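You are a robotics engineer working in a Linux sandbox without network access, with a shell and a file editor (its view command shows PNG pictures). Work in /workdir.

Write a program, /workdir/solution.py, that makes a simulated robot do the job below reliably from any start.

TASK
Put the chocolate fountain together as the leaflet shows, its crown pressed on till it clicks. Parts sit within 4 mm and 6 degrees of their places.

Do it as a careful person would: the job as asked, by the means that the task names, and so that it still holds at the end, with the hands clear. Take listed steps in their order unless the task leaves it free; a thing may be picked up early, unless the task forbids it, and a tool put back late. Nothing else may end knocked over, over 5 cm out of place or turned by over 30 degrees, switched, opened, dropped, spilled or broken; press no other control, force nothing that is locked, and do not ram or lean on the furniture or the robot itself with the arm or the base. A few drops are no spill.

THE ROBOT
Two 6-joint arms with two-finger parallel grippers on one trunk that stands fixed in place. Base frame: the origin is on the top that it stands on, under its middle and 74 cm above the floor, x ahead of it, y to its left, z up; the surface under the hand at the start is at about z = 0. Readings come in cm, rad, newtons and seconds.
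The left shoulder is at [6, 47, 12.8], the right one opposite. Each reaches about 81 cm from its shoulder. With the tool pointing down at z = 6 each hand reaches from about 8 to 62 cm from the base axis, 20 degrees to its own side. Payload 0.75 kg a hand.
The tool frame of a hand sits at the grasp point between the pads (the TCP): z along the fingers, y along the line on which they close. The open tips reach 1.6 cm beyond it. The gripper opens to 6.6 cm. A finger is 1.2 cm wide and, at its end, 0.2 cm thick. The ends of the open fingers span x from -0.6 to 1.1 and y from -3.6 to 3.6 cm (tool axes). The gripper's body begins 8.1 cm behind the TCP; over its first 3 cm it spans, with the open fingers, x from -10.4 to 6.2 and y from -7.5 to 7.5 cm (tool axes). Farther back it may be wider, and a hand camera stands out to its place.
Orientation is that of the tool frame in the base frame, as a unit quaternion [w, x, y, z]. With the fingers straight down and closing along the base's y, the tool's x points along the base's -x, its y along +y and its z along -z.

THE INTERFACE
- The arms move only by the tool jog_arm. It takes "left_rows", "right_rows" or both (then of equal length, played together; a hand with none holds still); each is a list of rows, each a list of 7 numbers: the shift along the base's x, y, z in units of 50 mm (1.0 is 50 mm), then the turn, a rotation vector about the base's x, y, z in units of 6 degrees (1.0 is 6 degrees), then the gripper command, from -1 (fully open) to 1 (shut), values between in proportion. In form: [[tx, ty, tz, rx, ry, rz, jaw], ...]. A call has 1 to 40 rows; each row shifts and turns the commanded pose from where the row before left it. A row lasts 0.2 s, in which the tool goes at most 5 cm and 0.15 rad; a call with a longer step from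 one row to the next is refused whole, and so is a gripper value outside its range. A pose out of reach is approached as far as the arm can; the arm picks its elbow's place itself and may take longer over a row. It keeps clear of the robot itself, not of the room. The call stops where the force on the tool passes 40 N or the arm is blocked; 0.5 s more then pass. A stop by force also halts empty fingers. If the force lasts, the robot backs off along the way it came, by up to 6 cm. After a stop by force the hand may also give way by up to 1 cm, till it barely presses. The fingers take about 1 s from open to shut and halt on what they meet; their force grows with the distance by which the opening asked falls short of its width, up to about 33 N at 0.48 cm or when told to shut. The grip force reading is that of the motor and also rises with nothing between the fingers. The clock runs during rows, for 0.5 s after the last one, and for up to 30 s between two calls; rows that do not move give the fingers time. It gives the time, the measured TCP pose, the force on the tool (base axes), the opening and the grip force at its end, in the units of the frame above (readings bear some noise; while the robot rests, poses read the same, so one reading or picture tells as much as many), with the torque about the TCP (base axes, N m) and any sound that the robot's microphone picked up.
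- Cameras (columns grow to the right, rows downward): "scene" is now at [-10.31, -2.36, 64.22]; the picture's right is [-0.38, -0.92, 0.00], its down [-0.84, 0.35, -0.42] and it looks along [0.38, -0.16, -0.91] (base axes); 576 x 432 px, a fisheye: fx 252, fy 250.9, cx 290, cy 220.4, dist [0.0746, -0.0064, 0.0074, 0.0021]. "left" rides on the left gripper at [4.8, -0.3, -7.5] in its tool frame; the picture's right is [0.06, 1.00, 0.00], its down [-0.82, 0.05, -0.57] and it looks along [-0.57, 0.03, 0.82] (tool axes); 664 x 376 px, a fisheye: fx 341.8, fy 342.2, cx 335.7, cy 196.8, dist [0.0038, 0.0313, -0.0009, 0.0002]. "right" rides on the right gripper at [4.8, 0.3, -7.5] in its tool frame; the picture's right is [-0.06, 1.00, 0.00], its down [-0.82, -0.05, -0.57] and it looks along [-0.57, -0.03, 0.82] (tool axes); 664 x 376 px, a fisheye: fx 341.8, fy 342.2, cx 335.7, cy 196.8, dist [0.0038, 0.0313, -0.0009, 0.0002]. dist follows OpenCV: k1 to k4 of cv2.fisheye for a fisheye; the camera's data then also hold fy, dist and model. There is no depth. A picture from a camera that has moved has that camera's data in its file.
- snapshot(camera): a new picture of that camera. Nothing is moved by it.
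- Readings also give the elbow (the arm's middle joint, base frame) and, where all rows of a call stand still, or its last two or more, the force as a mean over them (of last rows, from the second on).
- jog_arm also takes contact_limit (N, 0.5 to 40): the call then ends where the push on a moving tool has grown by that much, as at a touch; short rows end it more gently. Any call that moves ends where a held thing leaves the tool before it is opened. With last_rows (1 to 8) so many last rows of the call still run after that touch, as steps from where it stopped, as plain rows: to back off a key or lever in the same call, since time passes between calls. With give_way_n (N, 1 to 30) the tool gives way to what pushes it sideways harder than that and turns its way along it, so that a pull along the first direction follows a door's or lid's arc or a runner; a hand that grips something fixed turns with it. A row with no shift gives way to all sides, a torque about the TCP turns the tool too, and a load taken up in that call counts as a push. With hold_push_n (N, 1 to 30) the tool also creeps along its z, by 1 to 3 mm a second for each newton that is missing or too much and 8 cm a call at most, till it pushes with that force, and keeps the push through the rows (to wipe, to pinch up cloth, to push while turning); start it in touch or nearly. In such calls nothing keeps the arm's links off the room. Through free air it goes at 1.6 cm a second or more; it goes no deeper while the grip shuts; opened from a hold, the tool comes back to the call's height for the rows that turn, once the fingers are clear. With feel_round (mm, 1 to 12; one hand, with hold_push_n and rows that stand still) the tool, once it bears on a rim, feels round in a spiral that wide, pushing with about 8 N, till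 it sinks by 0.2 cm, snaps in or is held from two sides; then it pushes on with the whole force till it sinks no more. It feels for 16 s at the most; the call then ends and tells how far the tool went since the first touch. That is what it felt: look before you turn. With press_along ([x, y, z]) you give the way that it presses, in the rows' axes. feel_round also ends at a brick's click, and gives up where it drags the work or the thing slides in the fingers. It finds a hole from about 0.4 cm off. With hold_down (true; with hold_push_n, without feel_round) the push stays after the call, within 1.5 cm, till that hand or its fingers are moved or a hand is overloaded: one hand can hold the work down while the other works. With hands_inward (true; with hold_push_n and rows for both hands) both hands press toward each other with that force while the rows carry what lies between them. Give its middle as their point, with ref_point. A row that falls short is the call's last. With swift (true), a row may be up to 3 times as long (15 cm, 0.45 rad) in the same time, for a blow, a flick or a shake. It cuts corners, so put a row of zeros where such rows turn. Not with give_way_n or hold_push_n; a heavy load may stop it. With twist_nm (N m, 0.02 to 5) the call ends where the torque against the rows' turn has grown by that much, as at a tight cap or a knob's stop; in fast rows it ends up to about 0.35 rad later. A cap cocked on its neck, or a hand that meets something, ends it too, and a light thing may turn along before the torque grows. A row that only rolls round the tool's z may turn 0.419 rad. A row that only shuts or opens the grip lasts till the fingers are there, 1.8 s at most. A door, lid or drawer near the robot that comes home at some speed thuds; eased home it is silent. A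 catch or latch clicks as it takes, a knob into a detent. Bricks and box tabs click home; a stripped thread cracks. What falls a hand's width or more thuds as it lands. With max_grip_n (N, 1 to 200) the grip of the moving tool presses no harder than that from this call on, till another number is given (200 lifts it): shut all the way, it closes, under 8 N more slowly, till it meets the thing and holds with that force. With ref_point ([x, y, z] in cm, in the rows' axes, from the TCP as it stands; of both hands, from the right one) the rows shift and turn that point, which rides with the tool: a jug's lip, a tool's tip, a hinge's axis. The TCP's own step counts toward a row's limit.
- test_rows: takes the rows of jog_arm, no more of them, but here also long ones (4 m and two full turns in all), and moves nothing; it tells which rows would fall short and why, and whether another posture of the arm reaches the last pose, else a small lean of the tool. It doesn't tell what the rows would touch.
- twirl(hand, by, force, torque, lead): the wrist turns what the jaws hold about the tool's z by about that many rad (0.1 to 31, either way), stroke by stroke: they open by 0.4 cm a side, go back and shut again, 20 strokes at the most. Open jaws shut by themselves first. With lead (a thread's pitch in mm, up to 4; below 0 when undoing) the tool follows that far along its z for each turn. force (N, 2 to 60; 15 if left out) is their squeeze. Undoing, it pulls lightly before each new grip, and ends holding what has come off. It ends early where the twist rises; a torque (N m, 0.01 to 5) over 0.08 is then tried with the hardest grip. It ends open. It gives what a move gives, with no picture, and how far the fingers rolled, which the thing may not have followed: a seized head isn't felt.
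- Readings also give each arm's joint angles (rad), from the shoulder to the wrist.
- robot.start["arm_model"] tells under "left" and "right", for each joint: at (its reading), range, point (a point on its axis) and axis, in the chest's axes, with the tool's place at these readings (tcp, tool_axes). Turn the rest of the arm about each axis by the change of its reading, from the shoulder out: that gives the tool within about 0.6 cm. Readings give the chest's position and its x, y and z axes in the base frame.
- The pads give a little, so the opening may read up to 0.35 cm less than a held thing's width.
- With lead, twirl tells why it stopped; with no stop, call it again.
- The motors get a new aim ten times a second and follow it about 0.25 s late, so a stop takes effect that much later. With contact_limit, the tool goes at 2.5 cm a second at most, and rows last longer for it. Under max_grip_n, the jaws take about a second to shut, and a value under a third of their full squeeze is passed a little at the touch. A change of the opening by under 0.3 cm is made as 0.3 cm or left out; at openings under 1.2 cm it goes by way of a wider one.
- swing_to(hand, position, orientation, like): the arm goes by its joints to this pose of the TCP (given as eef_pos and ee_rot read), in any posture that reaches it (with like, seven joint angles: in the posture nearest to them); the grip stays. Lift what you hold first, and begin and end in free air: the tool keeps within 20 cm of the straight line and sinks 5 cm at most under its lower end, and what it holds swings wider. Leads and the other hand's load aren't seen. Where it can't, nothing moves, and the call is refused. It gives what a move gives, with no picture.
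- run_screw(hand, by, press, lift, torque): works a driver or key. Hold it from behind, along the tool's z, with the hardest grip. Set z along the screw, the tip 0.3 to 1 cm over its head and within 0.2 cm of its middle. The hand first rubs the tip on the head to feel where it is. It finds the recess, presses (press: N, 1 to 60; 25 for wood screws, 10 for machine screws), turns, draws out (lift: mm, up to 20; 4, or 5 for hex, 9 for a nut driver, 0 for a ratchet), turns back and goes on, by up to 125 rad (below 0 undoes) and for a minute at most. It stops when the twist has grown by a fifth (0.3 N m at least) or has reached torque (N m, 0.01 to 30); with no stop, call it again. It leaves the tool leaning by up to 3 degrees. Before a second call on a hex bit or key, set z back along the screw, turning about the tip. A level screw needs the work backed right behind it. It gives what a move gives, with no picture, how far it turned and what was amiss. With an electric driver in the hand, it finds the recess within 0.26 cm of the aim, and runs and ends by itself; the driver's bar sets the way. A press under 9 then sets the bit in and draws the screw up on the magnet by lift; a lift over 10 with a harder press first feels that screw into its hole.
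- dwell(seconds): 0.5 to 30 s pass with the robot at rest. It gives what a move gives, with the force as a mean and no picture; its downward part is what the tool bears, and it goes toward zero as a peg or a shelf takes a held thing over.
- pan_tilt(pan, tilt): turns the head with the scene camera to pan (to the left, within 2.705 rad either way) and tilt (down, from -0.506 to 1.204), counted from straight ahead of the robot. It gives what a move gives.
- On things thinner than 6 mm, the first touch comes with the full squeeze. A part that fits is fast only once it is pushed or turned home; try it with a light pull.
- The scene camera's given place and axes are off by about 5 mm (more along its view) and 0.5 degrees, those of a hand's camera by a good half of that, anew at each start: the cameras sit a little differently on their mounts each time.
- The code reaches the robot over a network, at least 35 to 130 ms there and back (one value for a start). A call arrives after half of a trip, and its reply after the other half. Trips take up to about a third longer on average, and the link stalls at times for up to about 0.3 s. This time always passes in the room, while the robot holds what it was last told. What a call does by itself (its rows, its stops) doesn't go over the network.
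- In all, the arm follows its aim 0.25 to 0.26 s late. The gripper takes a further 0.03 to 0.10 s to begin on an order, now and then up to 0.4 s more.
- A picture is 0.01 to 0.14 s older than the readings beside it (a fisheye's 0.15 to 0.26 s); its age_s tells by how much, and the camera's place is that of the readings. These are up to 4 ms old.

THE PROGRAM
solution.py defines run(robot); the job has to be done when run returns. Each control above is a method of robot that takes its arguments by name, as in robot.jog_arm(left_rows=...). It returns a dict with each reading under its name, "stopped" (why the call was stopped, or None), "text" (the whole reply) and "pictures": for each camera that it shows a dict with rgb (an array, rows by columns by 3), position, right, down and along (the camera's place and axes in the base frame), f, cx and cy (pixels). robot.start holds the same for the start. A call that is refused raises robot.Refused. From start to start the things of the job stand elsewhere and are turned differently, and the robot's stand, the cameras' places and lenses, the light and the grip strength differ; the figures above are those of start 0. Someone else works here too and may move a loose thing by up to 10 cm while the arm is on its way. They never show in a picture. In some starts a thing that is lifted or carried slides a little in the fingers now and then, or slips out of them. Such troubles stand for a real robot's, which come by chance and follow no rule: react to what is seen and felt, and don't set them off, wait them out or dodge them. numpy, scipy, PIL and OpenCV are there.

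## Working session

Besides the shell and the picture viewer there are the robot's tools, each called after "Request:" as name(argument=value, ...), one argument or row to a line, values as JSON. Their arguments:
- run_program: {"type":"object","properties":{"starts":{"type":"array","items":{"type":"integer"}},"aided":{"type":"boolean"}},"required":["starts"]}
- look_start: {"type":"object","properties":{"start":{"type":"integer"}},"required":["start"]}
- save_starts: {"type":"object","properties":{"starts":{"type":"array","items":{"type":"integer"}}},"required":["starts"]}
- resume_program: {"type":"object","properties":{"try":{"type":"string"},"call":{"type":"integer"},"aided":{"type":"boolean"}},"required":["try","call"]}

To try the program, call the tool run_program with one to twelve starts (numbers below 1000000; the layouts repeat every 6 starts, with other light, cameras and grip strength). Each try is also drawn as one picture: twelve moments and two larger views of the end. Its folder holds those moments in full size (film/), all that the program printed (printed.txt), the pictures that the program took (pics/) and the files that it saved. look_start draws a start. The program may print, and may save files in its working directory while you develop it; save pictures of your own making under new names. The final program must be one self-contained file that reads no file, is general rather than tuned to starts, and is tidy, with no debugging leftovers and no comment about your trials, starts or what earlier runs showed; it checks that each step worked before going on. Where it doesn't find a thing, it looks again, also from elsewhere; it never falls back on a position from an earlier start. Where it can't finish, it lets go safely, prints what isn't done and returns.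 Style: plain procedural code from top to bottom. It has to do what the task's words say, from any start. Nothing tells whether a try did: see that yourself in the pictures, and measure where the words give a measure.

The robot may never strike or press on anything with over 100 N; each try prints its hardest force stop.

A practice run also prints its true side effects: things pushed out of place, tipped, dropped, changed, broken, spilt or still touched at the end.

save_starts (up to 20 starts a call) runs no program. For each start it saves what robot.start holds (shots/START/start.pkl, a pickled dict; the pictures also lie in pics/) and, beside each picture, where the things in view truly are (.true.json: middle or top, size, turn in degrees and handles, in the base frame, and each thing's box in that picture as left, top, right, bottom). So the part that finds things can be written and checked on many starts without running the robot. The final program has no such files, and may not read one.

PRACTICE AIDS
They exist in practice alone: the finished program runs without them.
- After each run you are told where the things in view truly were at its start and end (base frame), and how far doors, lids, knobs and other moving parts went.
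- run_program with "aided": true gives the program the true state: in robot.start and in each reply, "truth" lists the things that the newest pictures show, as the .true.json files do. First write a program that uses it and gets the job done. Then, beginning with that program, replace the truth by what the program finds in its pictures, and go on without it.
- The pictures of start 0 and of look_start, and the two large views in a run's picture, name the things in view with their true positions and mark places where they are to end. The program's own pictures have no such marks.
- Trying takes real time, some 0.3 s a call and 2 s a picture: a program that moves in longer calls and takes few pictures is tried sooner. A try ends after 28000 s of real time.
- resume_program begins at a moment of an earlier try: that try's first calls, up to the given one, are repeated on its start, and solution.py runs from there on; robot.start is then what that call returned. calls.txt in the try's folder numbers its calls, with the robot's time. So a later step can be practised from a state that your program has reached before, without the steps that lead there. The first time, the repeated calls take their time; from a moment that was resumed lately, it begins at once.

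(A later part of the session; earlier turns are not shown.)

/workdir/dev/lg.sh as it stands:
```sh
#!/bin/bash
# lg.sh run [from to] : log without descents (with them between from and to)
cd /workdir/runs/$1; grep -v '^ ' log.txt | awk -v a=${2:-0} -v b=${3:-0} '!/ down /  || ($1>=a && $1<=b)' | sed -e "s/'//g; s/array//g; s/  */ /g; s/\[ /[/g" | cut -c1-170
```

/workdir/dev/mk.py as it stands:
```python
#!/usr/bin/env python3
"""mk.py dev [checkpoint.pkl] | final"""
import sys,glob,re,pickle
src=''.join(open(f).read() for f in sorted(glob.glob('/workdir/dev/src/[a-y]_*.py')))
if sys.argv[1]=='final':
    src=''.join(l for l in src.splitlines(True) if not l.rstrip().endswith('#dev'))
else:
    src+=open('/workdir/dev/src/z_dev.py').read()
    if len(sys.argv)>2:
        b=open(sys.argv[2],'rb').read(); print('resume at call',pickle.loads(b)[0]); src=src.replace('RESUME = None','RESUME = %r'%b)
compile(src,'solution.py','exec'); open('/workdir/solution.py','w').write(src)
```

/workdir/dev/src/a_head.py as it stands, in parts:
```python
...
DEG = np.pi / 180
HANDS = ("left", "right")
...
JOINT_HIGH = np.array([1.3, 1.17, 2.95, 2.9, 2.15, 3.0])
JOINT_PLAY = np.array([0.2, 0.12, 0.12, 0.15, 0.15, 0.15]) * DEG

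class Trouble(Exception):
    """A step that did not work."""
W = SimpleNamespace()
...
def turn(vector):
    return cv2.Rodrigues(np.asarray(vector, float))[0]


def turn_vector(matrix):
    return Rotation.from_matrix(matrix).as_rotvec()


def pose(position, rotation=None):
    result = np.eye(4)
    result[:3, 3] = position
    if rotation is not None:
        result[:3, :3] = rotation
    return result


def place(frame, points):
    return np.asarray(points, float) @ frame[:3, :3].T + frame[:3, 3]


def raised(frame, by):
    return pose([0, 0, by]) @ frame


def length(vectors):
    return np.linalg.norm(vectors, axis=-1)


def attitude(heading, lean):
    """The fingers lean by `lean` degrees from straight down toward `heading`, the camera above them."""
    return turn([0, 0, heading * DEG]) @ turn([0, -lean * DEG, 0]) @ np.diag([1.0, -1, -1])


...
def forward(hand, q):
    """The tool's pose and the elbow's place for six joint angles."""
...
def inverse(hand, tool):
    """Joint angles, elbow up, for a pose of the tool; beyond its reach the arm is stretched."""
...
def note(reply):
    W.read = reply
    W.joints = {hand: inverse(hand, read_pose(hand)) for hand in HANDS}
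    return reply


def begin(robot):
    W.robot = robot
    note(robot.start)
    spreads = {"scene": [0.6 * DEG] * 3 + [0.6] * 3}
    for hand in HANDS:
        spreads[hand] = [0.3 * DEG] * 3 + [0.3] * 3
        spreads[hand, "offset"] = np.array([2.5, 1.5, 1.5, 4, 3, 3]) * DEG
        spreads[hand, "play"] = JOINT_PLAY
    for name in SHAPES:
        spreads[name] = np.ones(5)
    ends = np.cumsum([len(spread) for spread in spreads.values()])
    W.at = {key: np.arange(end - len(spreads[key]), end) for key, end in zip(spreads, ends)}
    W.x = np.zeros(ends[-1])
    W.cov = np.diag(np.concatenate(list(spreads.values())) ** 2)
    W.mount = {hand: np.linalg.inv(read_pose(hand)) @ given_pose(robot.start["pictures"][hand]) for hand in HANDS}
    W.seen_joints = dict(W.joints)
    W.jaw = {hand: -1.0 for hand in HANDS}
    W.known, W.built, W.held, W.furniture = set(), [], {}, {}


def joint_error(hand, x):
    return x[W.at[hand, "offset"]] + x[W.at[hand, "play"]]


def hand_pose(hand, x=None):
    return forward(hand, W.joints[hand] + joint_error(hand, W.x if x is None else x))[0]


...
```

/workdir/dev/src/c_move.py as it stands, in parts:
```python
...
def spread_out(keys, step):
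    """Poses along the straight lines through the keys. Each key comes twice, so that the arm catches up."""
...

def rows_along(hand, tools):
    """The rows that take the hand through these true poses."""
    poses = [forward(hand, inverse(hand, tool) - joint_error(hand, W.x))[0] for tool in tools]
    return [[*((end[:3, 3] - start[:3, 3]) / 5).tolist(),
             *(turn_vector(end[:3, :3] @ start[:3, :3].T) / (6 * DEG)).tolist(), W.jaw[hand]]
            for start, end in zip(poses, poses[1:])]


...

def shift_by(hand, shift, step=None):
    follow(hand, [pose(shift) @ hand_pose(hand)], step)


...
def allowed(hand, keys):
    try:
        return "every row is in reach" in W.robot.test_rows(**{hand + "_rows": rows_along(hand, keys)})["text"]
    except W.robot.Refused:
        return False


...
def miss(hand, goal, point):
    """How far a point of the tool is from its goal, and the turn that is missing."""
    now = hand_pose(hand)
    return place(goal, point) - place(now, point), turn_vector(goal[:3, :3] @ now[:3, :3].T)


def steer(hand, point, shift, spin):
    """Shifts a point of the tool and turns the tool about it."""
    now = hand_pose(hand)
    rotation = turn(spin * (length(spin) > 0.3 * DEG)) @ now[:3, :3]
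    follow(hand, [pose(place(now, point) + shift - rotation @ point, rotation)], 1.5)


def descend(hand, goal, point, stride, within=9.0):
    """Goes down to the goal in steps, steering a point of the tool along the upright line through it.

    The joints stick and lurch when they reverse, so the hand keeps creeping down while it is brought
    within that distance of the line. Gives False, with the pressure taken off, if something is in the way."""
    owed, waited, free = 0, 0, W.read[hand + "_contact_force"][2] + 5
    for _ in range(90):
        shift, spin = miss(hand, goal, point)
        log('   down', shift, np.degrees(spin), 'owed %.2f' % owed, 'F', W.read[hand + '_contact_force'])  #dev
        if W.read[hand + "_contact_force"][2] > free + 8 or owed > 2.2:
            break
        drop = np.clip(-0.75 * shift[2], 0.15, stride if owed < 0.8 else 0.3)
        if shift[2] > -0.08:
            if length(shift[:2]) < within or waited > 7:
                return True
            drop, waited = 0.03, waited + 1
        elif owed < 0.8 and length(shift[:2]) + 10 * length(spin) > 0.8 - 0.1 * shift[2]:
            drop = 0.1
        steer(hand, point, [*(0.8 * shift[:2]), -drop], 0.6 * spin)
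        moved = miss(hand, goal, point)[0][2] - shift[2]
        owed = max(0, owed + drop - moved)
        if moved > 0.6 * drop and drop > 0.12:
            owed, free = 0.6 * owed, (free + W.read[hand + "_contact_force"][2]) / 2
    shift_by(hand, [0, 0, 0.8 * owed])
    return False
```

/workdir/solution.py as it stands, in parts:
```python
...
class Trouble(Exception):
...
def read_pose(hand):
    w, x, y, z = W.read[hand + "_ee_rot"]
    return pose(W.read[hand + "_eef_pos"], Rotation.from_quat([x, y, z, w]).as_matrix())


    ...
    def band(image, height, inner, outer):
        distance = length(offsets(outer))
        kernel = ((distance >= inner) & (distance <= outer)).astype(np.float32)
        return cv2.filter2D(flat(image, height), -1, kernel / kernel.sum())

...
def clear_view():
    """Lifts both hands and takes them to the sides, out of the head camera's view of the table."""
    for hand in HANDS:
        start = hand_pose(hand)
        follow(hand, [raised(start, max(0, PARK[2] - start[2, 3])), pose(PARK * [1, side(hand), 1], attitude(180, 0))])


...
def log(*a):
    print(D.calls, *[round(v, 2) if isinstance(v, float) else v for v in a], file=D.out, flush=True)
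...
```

```bash
cd /workdir/dev; python3 - <<'E'
import re
p='src/c_move.py'; s=open(p).read()
a=s.index('def rows_along'); b=s.index('def shift_by')
s=s[:a]+'''def motor_joints(hand, tools):
    return np.array([inverse(hand, tool) - joint_error(hand, W.x) for tool in tools])


def rows_along(hand, joints):
    poses = [forward(hand, q)[0] for q in joints]
    return [[*((end[:3, 3] - start[:3, 3]) / 5).tolist(),
             *(turn_vector(end[:3, :3] @ start[:3, :3].T) / (6 * DEG)).tolist(), W.jaw[hand]]
            for start, end in zip(poses, poses[1:])]


def play(hand, rows, **options):
    for first in range(0, len(rows), 40):
        reply = note(W.robot.jog_arm(**{hand + "_rows": rows[first:first + 40]}, **options))
        if reply["stopped"]:
            raise Trouble(f"the {hand} arm was stopped: {reply['stopped']}")


def drive(hand, joints):
    """Shifts the motors' aim along these joint angles, and keeps track of where it lies in their dead band."""
    for change in np.diff(joints, axis=0):
        W.lag[hand] = np.clip(W.lag[hand] + change, -DEAD_BAND, DEAD_BAND)
    play(hand, rows_along(hand, joints))


def nudge(hand, change, least=0.0):
    """Turns the joints a little. Those that are to turn by more than `least` are first taken through their dead band."""
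    change = change + (np.abs(change) > least) * (np.sign(change) * DEAD_BAND - W.lag[hand])
    drive(hand, W.joints[hand] + np.linspace(0, change, 3 + int(np.abs(change).max() / (3 * DEG))))


def follow(hand, keys, step=None):
    loaded = any(holder == hand for holder, _ in W.held.values())
    drive(hand, motor_joints(hand, spread_out([hand_pose(hand), *keys], step or (2.5 if loaded else 4))))


'''+s[b:]
s=s.replace('rows_along(hand, keys)})','rows_along(hand, motor_joints(hand, keys))})')
a=s.index('def steer')
s=s[:a]+'''def steer(hand, point, shift, spin):
    """Shifts a point of the tool and turns the tool about it."""
    now = hand_pose(hand)
    rotation = turn(spin) @ now[:3, :3]
    goal = pose(place(now, point) + shift - rotation @ point, rotation)
    nudge(hand, motor_joints(hand, [goal])[0] - W.joints[hand], 0.2 * DEG)


def levers(hand, point):
    """How a point of the tool moves with the first three joints, as columns."""
    q = W.joints[hand] + joint_error(hand, W.x)
    return np.column_stack([place(forward(hand, q + change)[0] - forward(hand, q)[0], point) for change in 1e-4 * np.eye(6)[:3]]) / 1e-4


def settle(hand, goal, point, above, within):
    """Sets a point of the tool this high over its goal, such that lowering the shoulder alone takes it there.

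    The joints stick and slip, so each is nudged only till it happens to be right."""
    for _ in range(24):
        lever = levers(hand, point)
        change = np.linalg.solve(lever, miss(hand, goal, point)[0])
        change[1] += above / lever[2, 1]
        off = np.abs(change) * length(np.cross(lever.T, lever[:, 1] / length(lever[:, 1])))
        off[1] = abs(change[1] * lever[2, 1]) * within / 0.25
        log('   settle', np.degrees(change), off, miss(hand, goal, point)[0])  #dev
        if off.max() < within:
            return
        nudge(hand, np.pad(0.7 * change * (off > within), (0, 3)))
        within *= 1.04


def dip(hand, point, depth):
    """Lowers a point of the tool by the shoulder alone, which keeps it steady. Gives False if it meets something."""
    start, owed = place(hand_pose(hand), point), 0
    while (sunk := start[2] - place(hand_pose(hand), point)[2]) < depth:
        log('   dip', place(hand_pose(hand), point) - start, 'owed %.2f' % (owed - sunk), 'F', W.read[hand + '_contact_force'])  #dev
        if owed - sunk > 0.7:
            return False
        nudge(hand, np.array([0, -0.3 / levers(hand, point)[2, 1], 0, 0, 0, 0]))
        owed += 0.3
    return True


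def descend(hand, goal, point, stride):
    """Goes down to the goal in steps, steering a point of the tool along the upright line through it.

    Gives False, with the pressure taken off, if something is in the way."""
    owed, free = 0, W.read[hand + "_contact_force"][2] + 5
    for _ in range(90):
        shift, spin = miss(hand, goal, point)
        log('   down', shift, np.degrees(spin), 'owed %.2f' % owed, 'F', W.read[hand + '_contact_force'])  #dev
        if W.read[hand + "_contact_force"][2] > free + 8 or owed > 1.5:
            break
        if shift[2] > -0.12:
            return True
        drop = np.clip(-0.75 * shift[2], 0.15, stride if owed < 0.6 else 0.3)
        if owed < 0.6 and length(shift[:2]) + 10 * length(spin) > 0.8 - 0.1 * shift[2]:
            drop = 0.1
        steer(hand, point, [*(0.8 * shift[:2]), -drop], 0.6 * spin)
        moved = miss(hand, goal, point)[0][2] - shift[2]
        owed = max(0, owed + drop - moved)
        if moved > 0.6 * drop and drop > 0.12:
            owed, free = 0.6 * owed, (free + W.read[hand + "_contact_force"][2]) / 2
    shift_by(hand, [0, 0, 0.8 * owed])
    return False

'''
open(p,'w').write(s)
p='src/a_head.py'; s=open(p).read()
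s=s.replace('''JOINT_PLAY = np''','''DEAD_BAND = np.array([0.22, 0.38, 0.28, 0.1, 0.03, 0.15]) * DEG
JOINT_PLAY = np''')
s=s.replace('''    W.jaw = {hand: -1.0 for hand in HANDS}
''','''    W.jaw = {hand: -1.0 for hand in HANDS}
    W.lag = {hand: np.zeros(6) for hand in HANDS}
''')
open(p,'w').write(s)
E
cat > x4.py <<'E'

def _run(robot):
    begin(robot); clear_view(); rng=np.random.default_rng(0)
    hand='left'
    follow(hand,[pose([17,25,33],attitude(210,30)),pose([17,3,33],attitude(248,58))])
    for z in (25,25,25,25,25,39,39,39):
        goal=pose([17+rng.normal()*0.3,3+rng.normal()*0.3,z],attitude(248,58)); point=goal[:3,:3].T@[0,0,-15]
        follow(hand,[raised(goal,4)]); log('TRIAL',z)
        descend(hand,raised(goal,0.6),point,1.2)
        settle(hand,goal,point,0.5,0.05)
        dip(hand,point,1.1); log('after',miss(hand,goal,point)[0])
E
./mk.py dev; cat x4.py >> ../solution.py
```

```text
(no output)
```

Request:
run_program(
  starts=[1],
  aided=true,
)

```text
start 1: the program ran to its end; ended at 123 s after 116 calls; force stops 0; side effects: none; picture: runs/018_start1/film.png
truly, at the start (base frame, cm): fountain base middle [16.6, 3.5, 4.7], turned -78.0 degrees; fountain basin middle [6.6, 25.0, 1.7], turned -89.0 degrees; fountain column middle [30.8, 14.2, 8.3], turned -115.0 degrees; auger middle [32.2, 25.7, 9.8], turned -73.0 degrees; large tier middle [20.6, -33.8, 2.3], turned -75.0 degrees; medium tier middle [0.4, -18.4, 2.1], turned -94.0 degrees; small tier middle [1.9, -31.4, 1.9], turned -95.0 degrees; fountain crown middle [17.1, -17.0, 1.4], turned -57.0 degrees; leaflet middle [50.5, -18.6, 13.3], turned -105.0 degrees; auger holder middle [32.2, 25.7, 1.4], turned -73.0 degrees
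truly, at the end (base frame, cm): fountain base middle [16.6, 3.5, 4.7], turned -78.0 degrees; fountain basin middle [6.6, 25.0, 1.7], turned -89.0 degrees; fountain column middle [30.8, 14.2, 8.3], turned -115.0 degrees; auger middle [32.2, 25.7, 9.8], turned -73.0 degrees; large tier middle [20.6, -33.8, 2.3], turned -75.0 degrees; medium tier middle [0.4, -18.4, 2.1], turned -94.0 degrees; small tier middle [1.9, -31.4, 1.9], turned -95.0 degrees; fountain crown middle [17.1, -17.0, 1.4], turned -57.0 degrees; taper candle middle [19.9, -84.0, 7.0], turned -90.0 degrees; taper candle middle [14.1, -84.0, 7.0], turned -90.0 degrees
```

```bash
cd /workdir/dev; ./lg.sh 018_start1 0 400 | cut -c1-120
```

```text
4 TRIAL 25
4 down [0.19 0.1 -3.48] [-0.17 -0.13 -0.11] owed 0.00 F [0.6, 0.4, 1.9]
5 down [0.3 -0.03 -2.28] [-0.24 -0.17 0.5 ] owed 0.00 F [-0.2, 0.1, 1.3]
6 down [0.01 0.01 -1.16] [0. -0.01 0.01] owed 0.05 F [-0.2, -1.1, 3.5]
7 down [-0.09 0.02 -0.26] [0.09 0.04 -0.04] owed 0.01 F [-0.1, -1.0, 2.4]
8 down [0.01 -0.07 0.04] [-0.04 -0.04 -0.07] owed 0.00 F [-0.2, -0.6, 2.8]
8 settle [-0.04 0.26 -0.19] [0.03 0.04 0.1 ] [0.01 -0.07 -0.56]
9 settle [-0.06 0.26 -0.21] [0.05 0.04 0.11] [-0. -0.08 -0.55]
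10 settle [-0.22 0.1 0.04] [0.18 0.02 0.02] [-0.2 -0. -0.6]
11 settle [-0.16 0.06 0.06] [0.13 0.01 0.03] [-0.16 0.02 -0.59]
12 settle [-0.13 0.12 -0.01] [0.11 0.02 0.01] [-0.11 -0.01 -0.58]
13 settle [-0.12 0.19 -0.08] [0.1 0.04 0.04] [-0.09 -0.04 -0.59]
14 settle [-0.08 0.2 -0.06] [0.06 0.04 0.03] [-0.06 -0.02 -0.61]
14 dip [0. 0. 0.] owed 0.00 F [-0.9, 2.1, -0.7]
15 dip [0.07 -0.08 -0.04] owed 0.26 F [0.4, 1.6, -0.3]
16 dip [-0.09 -0.14 -0.45] owed 0.15 F [-0.8, 3.7, -1.5]
17 dip [-0.07 -0.21 -0.58] owed 0.32 F [-0.4, 1.5, 0.8]
18 dip [-0.07 -0.19 -0.89] owed 0.31 F [-1.0, 2.4, -0.6]
19 after [0.05 0.16 0.65]
20 TRIAL 25
20 down [0.26 -0.08 -2.29] [-1.21 -0.58 0.26] owed 0.00 F [0.6, -0.8, -3.0]
21 down [0.23 0.1 -1.52] [-0.29 -0.2 0.42] owed 0.26 F [2.1, -5.4, 0.5]
22 down [0.13 -0.02 -0.54] [0.07 -0.02 0.18] owed 0.25 F [0.3, -1.2, 2.3]
23 down [-0.08 0.08 -0.2 ] [0.2 0.07 0.22] owed 0.19 F [-0.2, -0.1, 1.9]
24 down [-0.22 0.04 0.19] [0.05 0.07 -0.34] owed 0.00 F [0.5, -1.9, 0.9]
24 settle [-0.21 -0.25 0.15] [0.17 0.04 0.08] [-0.22 0.04 -0.41]
25 settle [-0.22 -0.22 -0.01] [0.18 0.03 0. ] [-0.18 -0.03 -0.33]
26 settle [-0.16 -0.4 -0.08] [0.13 0.06 0.04] [-0.11 -0.06 -0.15]
27 settle [0.15 -0.1 -0.2 ] [0.11 0.02 0.11] [0.16 -0.05 -0.29]
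28 settle [0.14 0.03 -0.22] [0.11 0.01 0.12] [0.16 -0.06 -0.37]
29 settle [0.13 -0.06 -0.06] [0.1 0.01 0.03] [0.1 0.02 -0.41]
30 settle [0.01 -0.05 0.12] [0.01 0.01 0.06] [-0.04 0.08 -0.54]
30 dip [0. 0. 0.] owed 0.00 F [-1.4, 0.4, -2.2]
31 dip [-0. -0.05 -0.06] owed 0.24 F [-0.8, 1.5, 0.3]
32 dip [0.14 0.08 -0.43] owed 0.17 F [-2.1, 2.4, -0.6]
33 dip [0.12 0.02 -0.67] owed 0.23 F [-1.6, 1.7, -0.8]
34 after [-0.15 -0.04 0.61]
35 TRIAL 25
35 down [-0.2 -0.06 -2.73] [-0.85 -0.79 -0.5 ] owed 0.00 F [0.1, 0.8, -3.4]
36 down [-0.19 -0. -1.74] [-0.07 -0.2 -0.35] owed 0.12 F [3.7, -4.2, 1.0]
37 down [-0. -0.03 -0.63] [0.2 0.05 -0.14] owed 0.13 F [1.6, -0.7, 1.1]
38 down [-0.03 0.07 -0.25] [0.38 0.06 -0.07] owed 0.13 F [0.7, -0.6, 2.7]
39 down [0.07 0.02 -0.04] [0.09 -0.14 -0.02] owed 0.07 F [1.2, 1.3, 1.0]
39 settle [0.09 0.23 -0.05] [0.07 0.03 0.03] [0.07 0.02 -0.64]
40 settle [0.15 0.18 -0.34] [0.12 0.03 0.18] [0.2 -0.11 -0.4 ]
41 settle [-0.02 -0.05 -0.04] [0.01 0.01 0.02] [-0.02 0. -0.44]
41 dip [0. 0. 0.] owed 0.00 F [-0.8, 2.6, -1.0]
42 dip [-0.03 -0.08 -0.07] owed 0.23 F [-3.3, 3.9, -1.0]
43 dip [0.03 -0.08 -0.3 ] owed 0.30 F [-1.3, 2.6, 1.2]
44 dip [0.12 -0.06 -0.74] owed 0.16 F [-1.9, 3.3, -0.8]
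45 dip [0.14 -0.14 -0.86] owed 0.34 F [-2.1, 2.0, -0.4]
46 after [0.03 0.07 0.84]
47 TRIAL 25
47 down [0.09 -0.1 -2.44] [-1.04 -0.41 -0.04] owed 0.00 F [-0.9, 0.0, -3.4]
48 down [-0.02 0.14 -1.8 ] [0.1 -0.07 0.12] owed 0.56 F [1.5, -3.3, 1.8]
49 down [-0.01 0.12 -0.66] [0.32 0.08 0.11] owed 0.37 F [-0.3, -0.9, 1.6]
50 down [0.02 0.05 -0.23] [0.22 -0.06 0.02] owed 0.26 F [0.0, 0.0, 2.6]
51 down [-0.1 0.03 0.07] [0.15 0.02 -0.22] owed 0.08 F [1.3, -1.7, 1.6]
51 settle [-0.09 -0.02 0.07] [0.07 0. 0.03] [-0.1 0.03 -0.53]
52 settle [-0.27 -0.1 0.05] [0.21 0.02 0.03] [-0.24 -0.01 -0.46]
53 settle [-0.1 -0.05 -0.06] [0.08 0.01 0.03] [-0.07 -0.03 -0.42]
54 settle [-0.09 -0.07 -0.07] [0.07 0.01 0.04] [-0.06 -0.03 -0.4 ]
55 settle [-0.04 0. -0.15] [0.03 0. 0.08] [-0. -0.06 -0.4 ]
56 settle [0.11 0.07 -0.12] [0.08 0.01 0.07] [0.1 -0.01 -0.47]
57 settle [0.04 -0.19 0.27] [0.03 0.04 0.14] [-0.06 0.15 -0.54]
58 settle [-0.13 -0.28 0.18] [0.11 0.06 0.1 ] [-0.17 0.07 -0.41]
59 settle [0.1 -0.18 -0. ] [0.08 0.04 0. ] [0.06 0.04 -0.36]
60 settle [0.09 -0.24 -0.04] [0.07 0.05 0.02] [0.07 0.01 -0.29]
61 settle [0.08 -0.25 -0.06] [0.07 0.06 0.03] [0.07 0. -0.27]
61 dip [0. 0. 0.] owed 0.00 F [0.7, -1.9, 1.7]
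62 dip [-0. 0.01 -0.02] owed 0.28 F [0.1, 0.3, 1.1]
63 dip [-0.03 0.17 -0.49] owed 0.11 F [-0.9, 1.4, 0.0]
64 dip [0. 0.14 -0.7 ] owed 0.20 F [-0.8, -0.4, 1.8]
65 dip [-0.06 0.18 -1.04] owed 0.16 F [-0.7, 0.3, 1.5]
66 after [0.12 -0.16 0.97]
67 TRIAL 25
67 down [-0.34 -0.37 -2.02] [-1.37 -0.95 -0.46] owed 0.00 F [1.3, 1.5, -3.1]
68 down [0.02 -0.02 -1.02] [-0.54 -0.33 -0.23] owed 0.12 F [2.5, -4.1, 1.9]
69 down [0.13 -0.07 -0.4 ] [-0.43 -0.11 0.01] owed 0.16 F [3.2, -3.9, 1.1]
70 down [0.18 0.13 -0.19] [0.27 -0.14 0.05] owed 0.15 F [2.9, -3.6, 1.2]
71 down [0.11 0.04 -0.06] [0.15 0.15 0.18] owed 0.10 F [1.9, -3.1, 0.7]
71 settle [0.15 0.24 -0.04] [0.12 0.04 0.02] [0.11 0.04 -0.66]
72 settle [0.21 0.35 -0.2 ] [0.17 0.06 0.11] [0.2 -0.03 -0.63]
73 settle [0.16 0.42 -0.23] [0.13 0.07 0.12] [0.17 -0.05 -0.66]
74 settle [0.11 0.08 -0.09] [0.09 0.01 0.05] [0.1 0. -0.5]
75 settle [0.01 0.11 -0.09] [0.01 0.02 0.05] [0.02 -0.02 -0.52]
75 dip [0. 0. 0.] owed 0.00 F [-2.8, 3.5, -1.8]
76 dip [0.07 -0.03 -0.24] owed 0.06 F [-2.3, 2.0, -1.1]
77 dip [0.13 -0.05 -0.43] owed 0.17 F [-2.2, 1.9, 0.3]
78 dip [0.26 -0.21 -0.62] owed 0.28 F [-1.5, 1.3, 0.5]
79 after [-0.03 0.04 0.59]
80 TRIAL 39
80 down [-0.21 0.26 -3.35] [-0.02 0.08 -0.51] owed 0.00 F [-2.8, 4.0, -5.6]
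81 down [-0.08 0.18 -2.27] [-0.17 0.06 0.08] owed 0.07 F [2.4, -4.8, 4.4]
82 down [-0.07 -0.06 -1.03] [-0.15 0.14 0.22] owed 0.02 F [2.0, -5.0, 3.7]
83 down [-0.03 -0.09 -0.33] [-0.04 0.15 0.12] owed 0.06 F [2.8, -4.4, 3.2]
84 down [-0.05 0.03 -0.02] [-0.06 -0.12 -0.21] owed 0.00 F [2.5, -4.0, 3.5]
84 settle [-0.03 -0.21 0.41] [0.03 0.03 0.2 ] [-0.05 0.03 -0.62]
85 settle [0.02 -0.18 0.07] [0.01 0.03 0.04] [0.05 -0.06 -0.41]
85 dip [0. 0. 0.] owed 0.00 F [1.9, -3.8, 2.9]
86 dip [-0.01 0.03 -0.26] owed 0.04 F [-1.0, 0.6, -0.4]
87 dip [0.05 -0.1 -0.42] owed 0.18 F [-0.2, -0.6, 2.1]
88 dip [0.16 -0.22 -0.7 ] owed 0.20 F [0.4, -0.1, 2.7]
89 dip [0.21 -0.33 -1.01] owed 0.19 F [0.3, 0.2, 1.8]
90 after [-0.2 0.17 1.14]
91 TRIAL 39
91 down [-0.23 -0.16 -2.93] [-0.46 -0.65 -0.44] owed 0.00 F [-1.7, 3.3, -4.2]
92 down [-0.14 0.08 -1.79] [-0.36 -0.34 -0.51] owed 0.04 F [3.8, -4.7, 4.4]
93 down [-0.05 0.14 -0.69] [0.23 0.21 0.14] owed 0.08 F [3.2, -4.3, 4.2]
94 down [0.14 -0.04 -0.09] [0.16 0.23 0.32] owed 0.00 F [2.8, -3.7, 3.6]
94 settle [0.14 0.05 0.22] [0.11 0.01 0.11] [0.14 -0.04 -0.69]
95 settle [0.13 0.3 -0.18] [0.1 0.05 0.09] [0.23 -0.2 -0.6 ]
96 settle [0.09 0.3 -0.1 ] [0.07 0.05 0.05] [0.19 -0.18 -0.66]
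97 settle [0.09 0.28 0.04] [0.07 0.05 0.02] [0.16 -0.14 -0.74]
98 settle [-0.08 0.38 0.03] [0.06 0.07 0.01] [0.05 -0.19 -0.8 ]
99 settle [-0.1 0.09 0.17] [0.08 0.02 0.09] [-0.02 -0.1 -0.69]
100 settle [-0.08 -0.05 0.02] [0.06 0.01 0.01] [-0. -0.12 -0.48]
100 dip [0. 0. 0.] owed 0.00 F [1.4, -0.6, 1.4]
101 dip [0. -0.03 -0.43] owed -0.13 F [0.2, 1.9, -0.9]
102 dip [-0.01 -0.14 -0.48] owed 0.12 F [0.6, 1.1, 0.4]
103 dip [0.02 -0.14 -0.73] owed 0.17 F [0.2, -0.4, 2.8]
104 after [-0.02 0.1 0.86]
105 TRIAL 39
105 down [0.21 -0.05 -3. ] [-0.26 -0.19 -0.07] owed 0.00 F [-1.8, 3.9, -4.4]
106 down [0.11 0.12 -2.02] [-0.32 -0.17 0.12] owed 0.13 F [2.7, -4.6, 3.9]
107 down [-0.07 0.01 -0.76] [-0.41 -0.04 0.14] owed 0.04 F [2.4, -4.9, 4.3]
108 down [0.01 -0.08 -0.24] [-0.04 -0.04 -0.07] owed 0.06 F [3.1, -4.6, 3.0]
109 down [0.03 0. -0.09] [0.13 -0.12 -0.15] owed 0.05 F [3.0, -4.8, 3.0]
109 settle [0.03 -0.08 0.36] [0.03 0.01 0.18] [0.03 0. -0.69]
110 settle [-0.01 -0.23 0.25] [0.01 0.04 0.12] [-0. -0.01 -0.5 ]
111 settle [-0.03 -0.36 0.15] [0.03 0.06 0.07] [-0.02 -0.02 -0.33]
112 settle [-0.07 -0.22 0.11] [0.05 0.04 0.06] [-0.02 -0.06 -0.41]
112 dip [0. 0. 0.] owed 0.00 F [2.2, -3.2, 2.2]
113 dip [-0.11 0.11 -0.28] owed 0.02 F [-1.6, 1.8, -2.2]
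114 dip [-0.06 0.01 -0.47] owed 0.13 F [0.0, 0.8, -0.3]
115 dip [0.02 -0.08 -0.64] owed 0.26 F [0.8, 0.3, 2.7]
116 after [-0.04 0.11 0.74]
116 end t=123
```

```bash
cd /workdir/dev; cat > x5.py <<'E'

def _run(robot):
    begin(robot); clear_view(); rng=np.random.default_rng(0)
    hand='left'
    follow(hand,[pose([17,25,33],attitude(210,30)),pose([17,3,36],attitude(248,58))])
    def J(): return np.degrees(np.array(W.read[hand+'_joint angles'])[[0,1,3,4,5,6]])*[-1,1,1,-1,1,-1]
    for label,ch,rows,n in (('q1 .4 1row',[0,.4,0,0,0,0],1,8),('zero',[0]*6,2,4),('q1 .4 6rows',[0,.4,0,0,0,0],6,8),('q1 .05',[0,.05,0,0,0,0],1,10),('q1 .002',[0,.002,0,0,0,0],1,6),('q4 .05',[0,0,0,0,.05,0],1,12),('q1 1.2 1row',[0,1.2,0,0,0,0],1,4)):
        log(label); j0=J()
        for k in range(n):
            drive(hand,W.joints[hand]+np.linspace(0,np.array(ch)*DEG,rows+1))
            log('  ',J()-j0,W.read[hand+'_contact_force'],W.read[hand+'_torque'])
    log('dwell')
    for k in range(3):
        note(robot.dwell(seconds=2)); log('  ',J()-j0,W.read[hand+'_contact_force'],W.read[hand+'_torque'])
E
./mk.py dev; cat x5.py >> ../solution.py
```

```text
(no output)
```

Request:
run_program(
  starts=[1],
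  aided=true,
)

```text
start 1: the program ran to its end; ended at 65 s after 58 calls; force stops 0; side effects: none; picture: runs/019_start1/film.png
truly, at the start (base frame, cm): fountain base middle [16.6, 3.5, 4.7], turned -78.0 degrees; fountain basin middle [6.6, 25.0, 1.7], turned -89.0 degrees; fountain column middle [30.8, 14.2, 8.3], turned -115.0 degrees; auger middle [32.2, 25.7, 9.8], turned -73.0 degrees; large tier middle [20.6, -33.8, 2.3], turned -75.0 degrees; medium tier middle [0.4, -18.4, 2.1], turned -94.0 degrees; small tier middle [1.9, -31.4, 1.9], turned -95.0 degrees; fountain crown middle [17.1, -17.0, 1.4], turned -57.0 degrees; leaflet middle [50.5, -18.6, 13.3], turned -105.0 degrees; auger holder middle [32.2, 25.7, 1.4], turned -73.0 degrees
truly, at the end (base frame, cm): fountain base middle [16.6, 3.5, 4.7], turned -78.0 degrees; fountain basin middle [6.6, 25.0, 1.7], turned -89.0 degrees; fountain column middle [30.8, 14.2, 8.3], turned -115.0 degrees; auger middle [32.2, 25.7, 9.8], turned -73.0 degrees; large tier middle [20.6, -33.8, 2.3], turned -75.0 degrees; medium tier middle [0.4, -18.4, 2.1], turned -94.0 degrees; small tier middle [1.9, -31.4, 1.9], turned -95.0 degrees; fountain crown middle [17.1, -17.0, 1.4], turned -57.0 degrees; auger holder middle [32.2, 25.7, 1.4], turned -73.0 degrees; leaflet middle [50.5, -18.6, 13.3], turned -105.0 degrees; taper candle middle [19.9, -84.0, 7.0], turned -90.0 degrees; taper candle middle [14.1, -84.0, 7.0], turned -90.0 degrees
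```

```bash
cd /workdir/dev; ./lg.sh 019_start1 0 400 | cut -c1-120
```

```text
3 q1 .4 1row
4 [-0.11 0.4 -0.23 -0.06 -0.11 -0.29] [-2.1, 4.7, -3.6] [-0.06, -0.04, 0.03]
5 [-0.11 0.63 -0.23 -0.06 -0.23 -0.29] [-1.4, 3.8, -0.6] [0.07, 0.01, -0.06]
6 [-0.11 1.2 -0.34 -0.34 -0.11 -0.29] [-1.0, 2.6, -2.2] [0.03, -0.05, 0.09]
7 [-0.11 1.6 -0.4 0. -0.23 -0.63] [-1.8, 3.4, -3.1] [-0.08, -0.02, 0.0]
8 [-0.23 2.01 -0.4 0.11 -0.23 -0.63] [-1.5, 2.7, -1.0] [0.03, 0.03, 0.06]
9 [-0.23 2.41 -0.4 0.11 -0.11 -0.63] [-1.9, 3.2, -2.3] [0.03, -0.03, 0.1]
10 [-0.23 2.81 -0.4 0.11 0. -0.4 ] [-2.0, 2.9, -1.5] [0.06, -0.05, 0.04]
11 [-0.23 3.04 -0.4 0. 0. -0.4 ] [-0.7, 1.8, -0.8] [0.08, -0.07, -0.07]
11 zero
12 [0. 0. 0. -0.06 0. 0. ] [-0.5, 2.6, -0.7] [-0.01, -0.08, -0.03]
13 [0. 0.06 0. -0.06 0. 0. ] [-0.1, 1.4, -1.0] [0.04, -0.08, -0.06]
14 [0. 0.06 -0.11 -0.06 0. 0. ] [-0.6, 1.8, 0.3] [0.04, -0.08, -0.07]
15 [0. 0.06 -0.11 -0.06 0. 0. ] [-1.4, 1.8, -0.9] [0.07, -0.08, -0.01]
15 q1 .4 6rows
16 [0. 0.52 0. 0. 0.17 0. ] [-3.0, 4.3, -2.9] [-0.05, -0.05, 0.05]
17 [0. 0.8 0. 0. 0. 0. ] [-1.0, 2.5, -1.1] [0.06, 0.01, -0.05]
18 [0. 1.03 0. 0.06 -0.23 -0.11] [-0.2, 1.8, -0.5] [-0.09, 0.0, -0.03]
19 [0. 1.72 0. 0.06 0.17 -0.11] [-1.7, 3.8, -1.5] [-0.06, -0.02, 0.01]
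20 [0. 1.89 0. 0. 0. -0.11] [-1.4, 0.6, 0.2] [0.01, 0.01, -0.03]
21 [0. 2.41 0. 0. 0.06 -0.11] [-1.2, 1.9, -0.3] [0.04, 0.01, 0.0]
22 [-0.11 2.69 0. 0.46 -0.11 -0.29] [-1.9, 3.9, -2.4] [-0.06, -0.04, -0.01]
23 [-0.11 3.21 -0.11 0.29 0.17 -0.29] [-2.3, 3.5, -2.2] [-0.01, -0.07, 0.06]
23 q1 .05
24 [0. 0.11 0. 0. 0. 0. ] [-1.8, 4.3, -1.7] [0.04, -0.02, 0.01]
25 [0. 0.11 0. 0. 0. 0. ] [-0.7, 2.5, -1.2] [0.09, -0.06, -0.01]
26 [0. 0.23 0. -0.11 -0.11 0. ] [-1.0, 2.3, 0.0] [0.1, 0.03, -0.03]
27 [0. 0.23 0. -0.11 -0.17 0.06] [-1.6, 2.5, 1.0] [0.08, 0.02, -0.03]
28 [0. 0.23 0. -0.11 -0.17 0.06] [-1.1, 0.5, -0.4] [0.11, -0.01, -0.03]
29 [0. 0.23 0. -0.23 -0.17 0.06] [0.0, 1.1, 0.6] [0.08, 0.04, -0.01]
30 [0. 0.23 0. -0.23 -0.29 0.06] [-0.3, 1.3, 0.6] [0.03, 0.04, -0.04]
31 [0. 0.23 0. -0.23 -0.29 0.06] [-1.2, 1.2, 0.4] [0.06, 0.03, -0.02]
32 [0. 0.23 0. -0.23 -0.4 0.06] [0.1, 1.0, 0.8] [0.02, 0.04, -0.01]
33 [0. 0.29 0. -0.23 -0.4 0.06] [-1.0, 2.3, 1.8] [0.05, 0.06, -0.02]
33 q1 .002
34 [0. 0. 0. 0. 0. 0.] [-1.0, 1.5, 0.0] [0.08, 0.02, -0.07]
35 [0. 0. 0. 0. 0. 0.] [-0.9, 1.4, 0.5] [0.04, 0.07, -0.01]
36 [0. 0.11 0. 0. -0.11 0. ] [0.9, 0.7, 0.2] [0.05, 0.02, -0.05]
37 [0. 0.11 0. 0. -0.11 0. ] [-0.1, 0.4, 0.5] [0.08, 0.07, -0.02]
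38 [0. 0.11 0. 0. -0.11 0. ] [-0.3, 1.3, 1.2] [0.03, 0.02, -0.04]
39 [0. 0.11 0. 0. -0.11 0. ] [-0.3, 0.6, 0.0] [0.02, 0.05, -0.05]
39 q4 .05
40 [0. 0.11 0. 0.4 0.52 0. ] [-1.7, 2.7, -2.0] [-0.08, -0.02, -0.04]
41 [-0.06 0.11 0. 0.4 0.52 -0.06] [-0.5, 2.9, -1.1] [-0.07, -0.03, -0.07]
42 [-0.06 0.11 0. 0.4 0.4 -0.06] [-0.8, 3.4, -0.7] [-0.01, 0.04, -0.06]
43 [-0.06 0.23 0. 0.4 0.4 -0.06] [-0.8, 1.4, -0.7] [-0.02, -0.03, -0.06]
44 [-0.06 0.23 0. 0.4 0.4 -0.06] [-1.7, 1.8, 0.2] [-0.02, -0.02, 0.02]
45 [-0.06 0.23 0. 0.4 0.4 -0.06] [-0.3, 1.1, -0.7] [-0.02, 0.0, -0.03]
46 [-0.06 0.23 -0.11 0.4 0.4 -0.06] [1.3, -0.7, 0.4] [0.01, -0.02, -0.05]
47 [-0.06 0.23 0. 0.4 0.63 -0.06] [-0.8, 1.8, -0.6] [-0.02, -0.01, 0.06]
48 [-0.06 0.23 -0.11 0.4 0.8 -0.06] [-1.2, 1.1, 0.6] [-0.02, -0.01, 0.04]
49 [-0.06 0.23 -0.11 0.4 0.8 -0.06] [-0.7, 1.9, -0.8] [0.01, -0.01, -0.01]
50 [-0.06 0.23 -0.11 0.4 0.8 -0.06] [0.1, 1.7, -0.8] [0.0, 0.0, 0.05]
51 [-0.06 0.23 -0.11 0.4 0.92 -0.06] [-0.9, 1.8, -2.3] [-0.05, 0.02, 0.04]
51 q1 1.2 1row
52 [0. 0.97 0. -0.17 0.11 0. ] [-1.9, 2.7, -1.8] [-0.05, 0.01, 0.01]
53 [0. 2.29 0. -0.06 0.52 0. ] [-2.0, 3.6, -1.6] [0.01, -0.01, -0.01]
54 [0. 3.38 0. -0.06 0.23 0. ] [-1.8, 3.7, -2.2] [-0.06, -0.02, 0.04]
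55 [0. 4.47 0. -0.06 0.29 0. ] [-1.0, 2.3, 0.1] [-0.02, -0.01, 0.04]
55 dwell
56 [0. 4.58 0. -0.06 0.4 0. ] [-0.7, 1.6, -0.1] [-0.02, -0.01, 0.02]
57 [0. 4.58 0. -0.06 0.4 0. ] [-1.3, 1.5, -0.1] [-0.04, -0.01, 0.01]
58 [0. 4.58 0. -0.06 0.4 0. ] [-1.5, 1.1, 0.7] [0.01, -0.04, 0.06]
58 end t=65
```

```bash
cd /workdir/dev; cat > x5.py <<'E'

def _run(robot):
    begin(robot); clear_view(); rng=np.random.default_rng(0)
    hand='left'
    follow(hand,[pose([17,25,33],attitude(210,30)),pose([17,3,36],attitude(248,58))])
    def J(): return np.degrees(np.array(W.read[hand+'_joint angles'])[[0,1,3,4,5,6]])*[-1,1,1,-1,1,-1]
    for label,ch,n in (('rx .08',[0,0,0,.08,0,0],26),('z -.05',[0,0,-.05,0,0,0],20),('z -.3',[0,0,-.3,0,0,0],14),('x .05',[.05,0,0,0,0,0],20)):
        log(label); j0=J(); p0=read_pose(hand); pt=p0[:3,:3].T@[0,0,-15]
        for k in range(n):
            play(hand,[[*(np.array(ch)/[5,5,5,6,6,6]).tolist(),-1.0]])
            p=read_pose(hand)
            log('  ',J()-j0,p[:3,3]-p0[:3,3],np.degrees(turn_vector(p[:3,:3]@p0[:3,:3].T)),place(p-p0,pt)[:2])
E
./mk.py dev; cat x5.py >> ../solution.py
```

```text
(no output)
```

Request:
run_program(
  starts=[1],
  aided=true,
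)

```text
start 1: the program ran to its end; ended at 70 s after 83 calls; force stops 0; side effects: none; picture: runs/020_start1/film.png
truly, at the start (base frame, cm): fountain base middle [16.6, 3.5, 4.7], turned -78.0 degrees; fountain basin middle [6.6, 25.0, 1.7], turned -89.0 degrees; fountain column middle [30.8, 14.2, 8.3], turned -115.0 degrees; auger middle [32.2, 25.7, 9.8], turned -73.0 degrees; large tier middle [20.6, -33.8, 2.3], turned -75.0 degrees; medium tier middle [0.4, -18.4, 2.1], turned -94.0 degrees; small tier middle [1.9, -31.4, 1.9], turned -95.0 degrees; fountain crown middle [17.1, -17.0, 1.4], turned -57.0 degrees; leaflet middle [50.5, -18.6, 13.3], turned -105.0 degrees; auger holder middle [32.2, 25.7, 1.4], turned -73.0 degrees
truly, at the end (base frame, cm): fountain base middle [16.6, 3.5, 4.7], turned -78.0 degrees; fountain basin middle [6.6, 25.0, 1.7], turned -89.0 degrees; fountain column middle [30.8, 14.2, 8.3], turned -115.0 degrees; auger middle [32.2, 25.7, 9.8], turned -73.0 degrees; large tier middle [20.6, -33.8, 2.3], turned -75.0 degrees; medium tier middle [0.4, -18.4, 2.1], turned -94.0 degrees; small tier middle [1.9, -31.4, 1.9], turned -95.0 degrees; fountain crown middle [17.1, -17.0, 1.4], turned -57.0 degrees; auger holder middle [32.2, 25.7, 1.4], turned -73.0 degrees; taper candle middle [19.9, -84.0, 7.0], turned -90.0 degrees; leaflet middle [50.5, -18.6, 13.3], turned -105.0 degrees; taper candle middle [14.1, -84.0, 7.0], turned -90.0 degrees
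```

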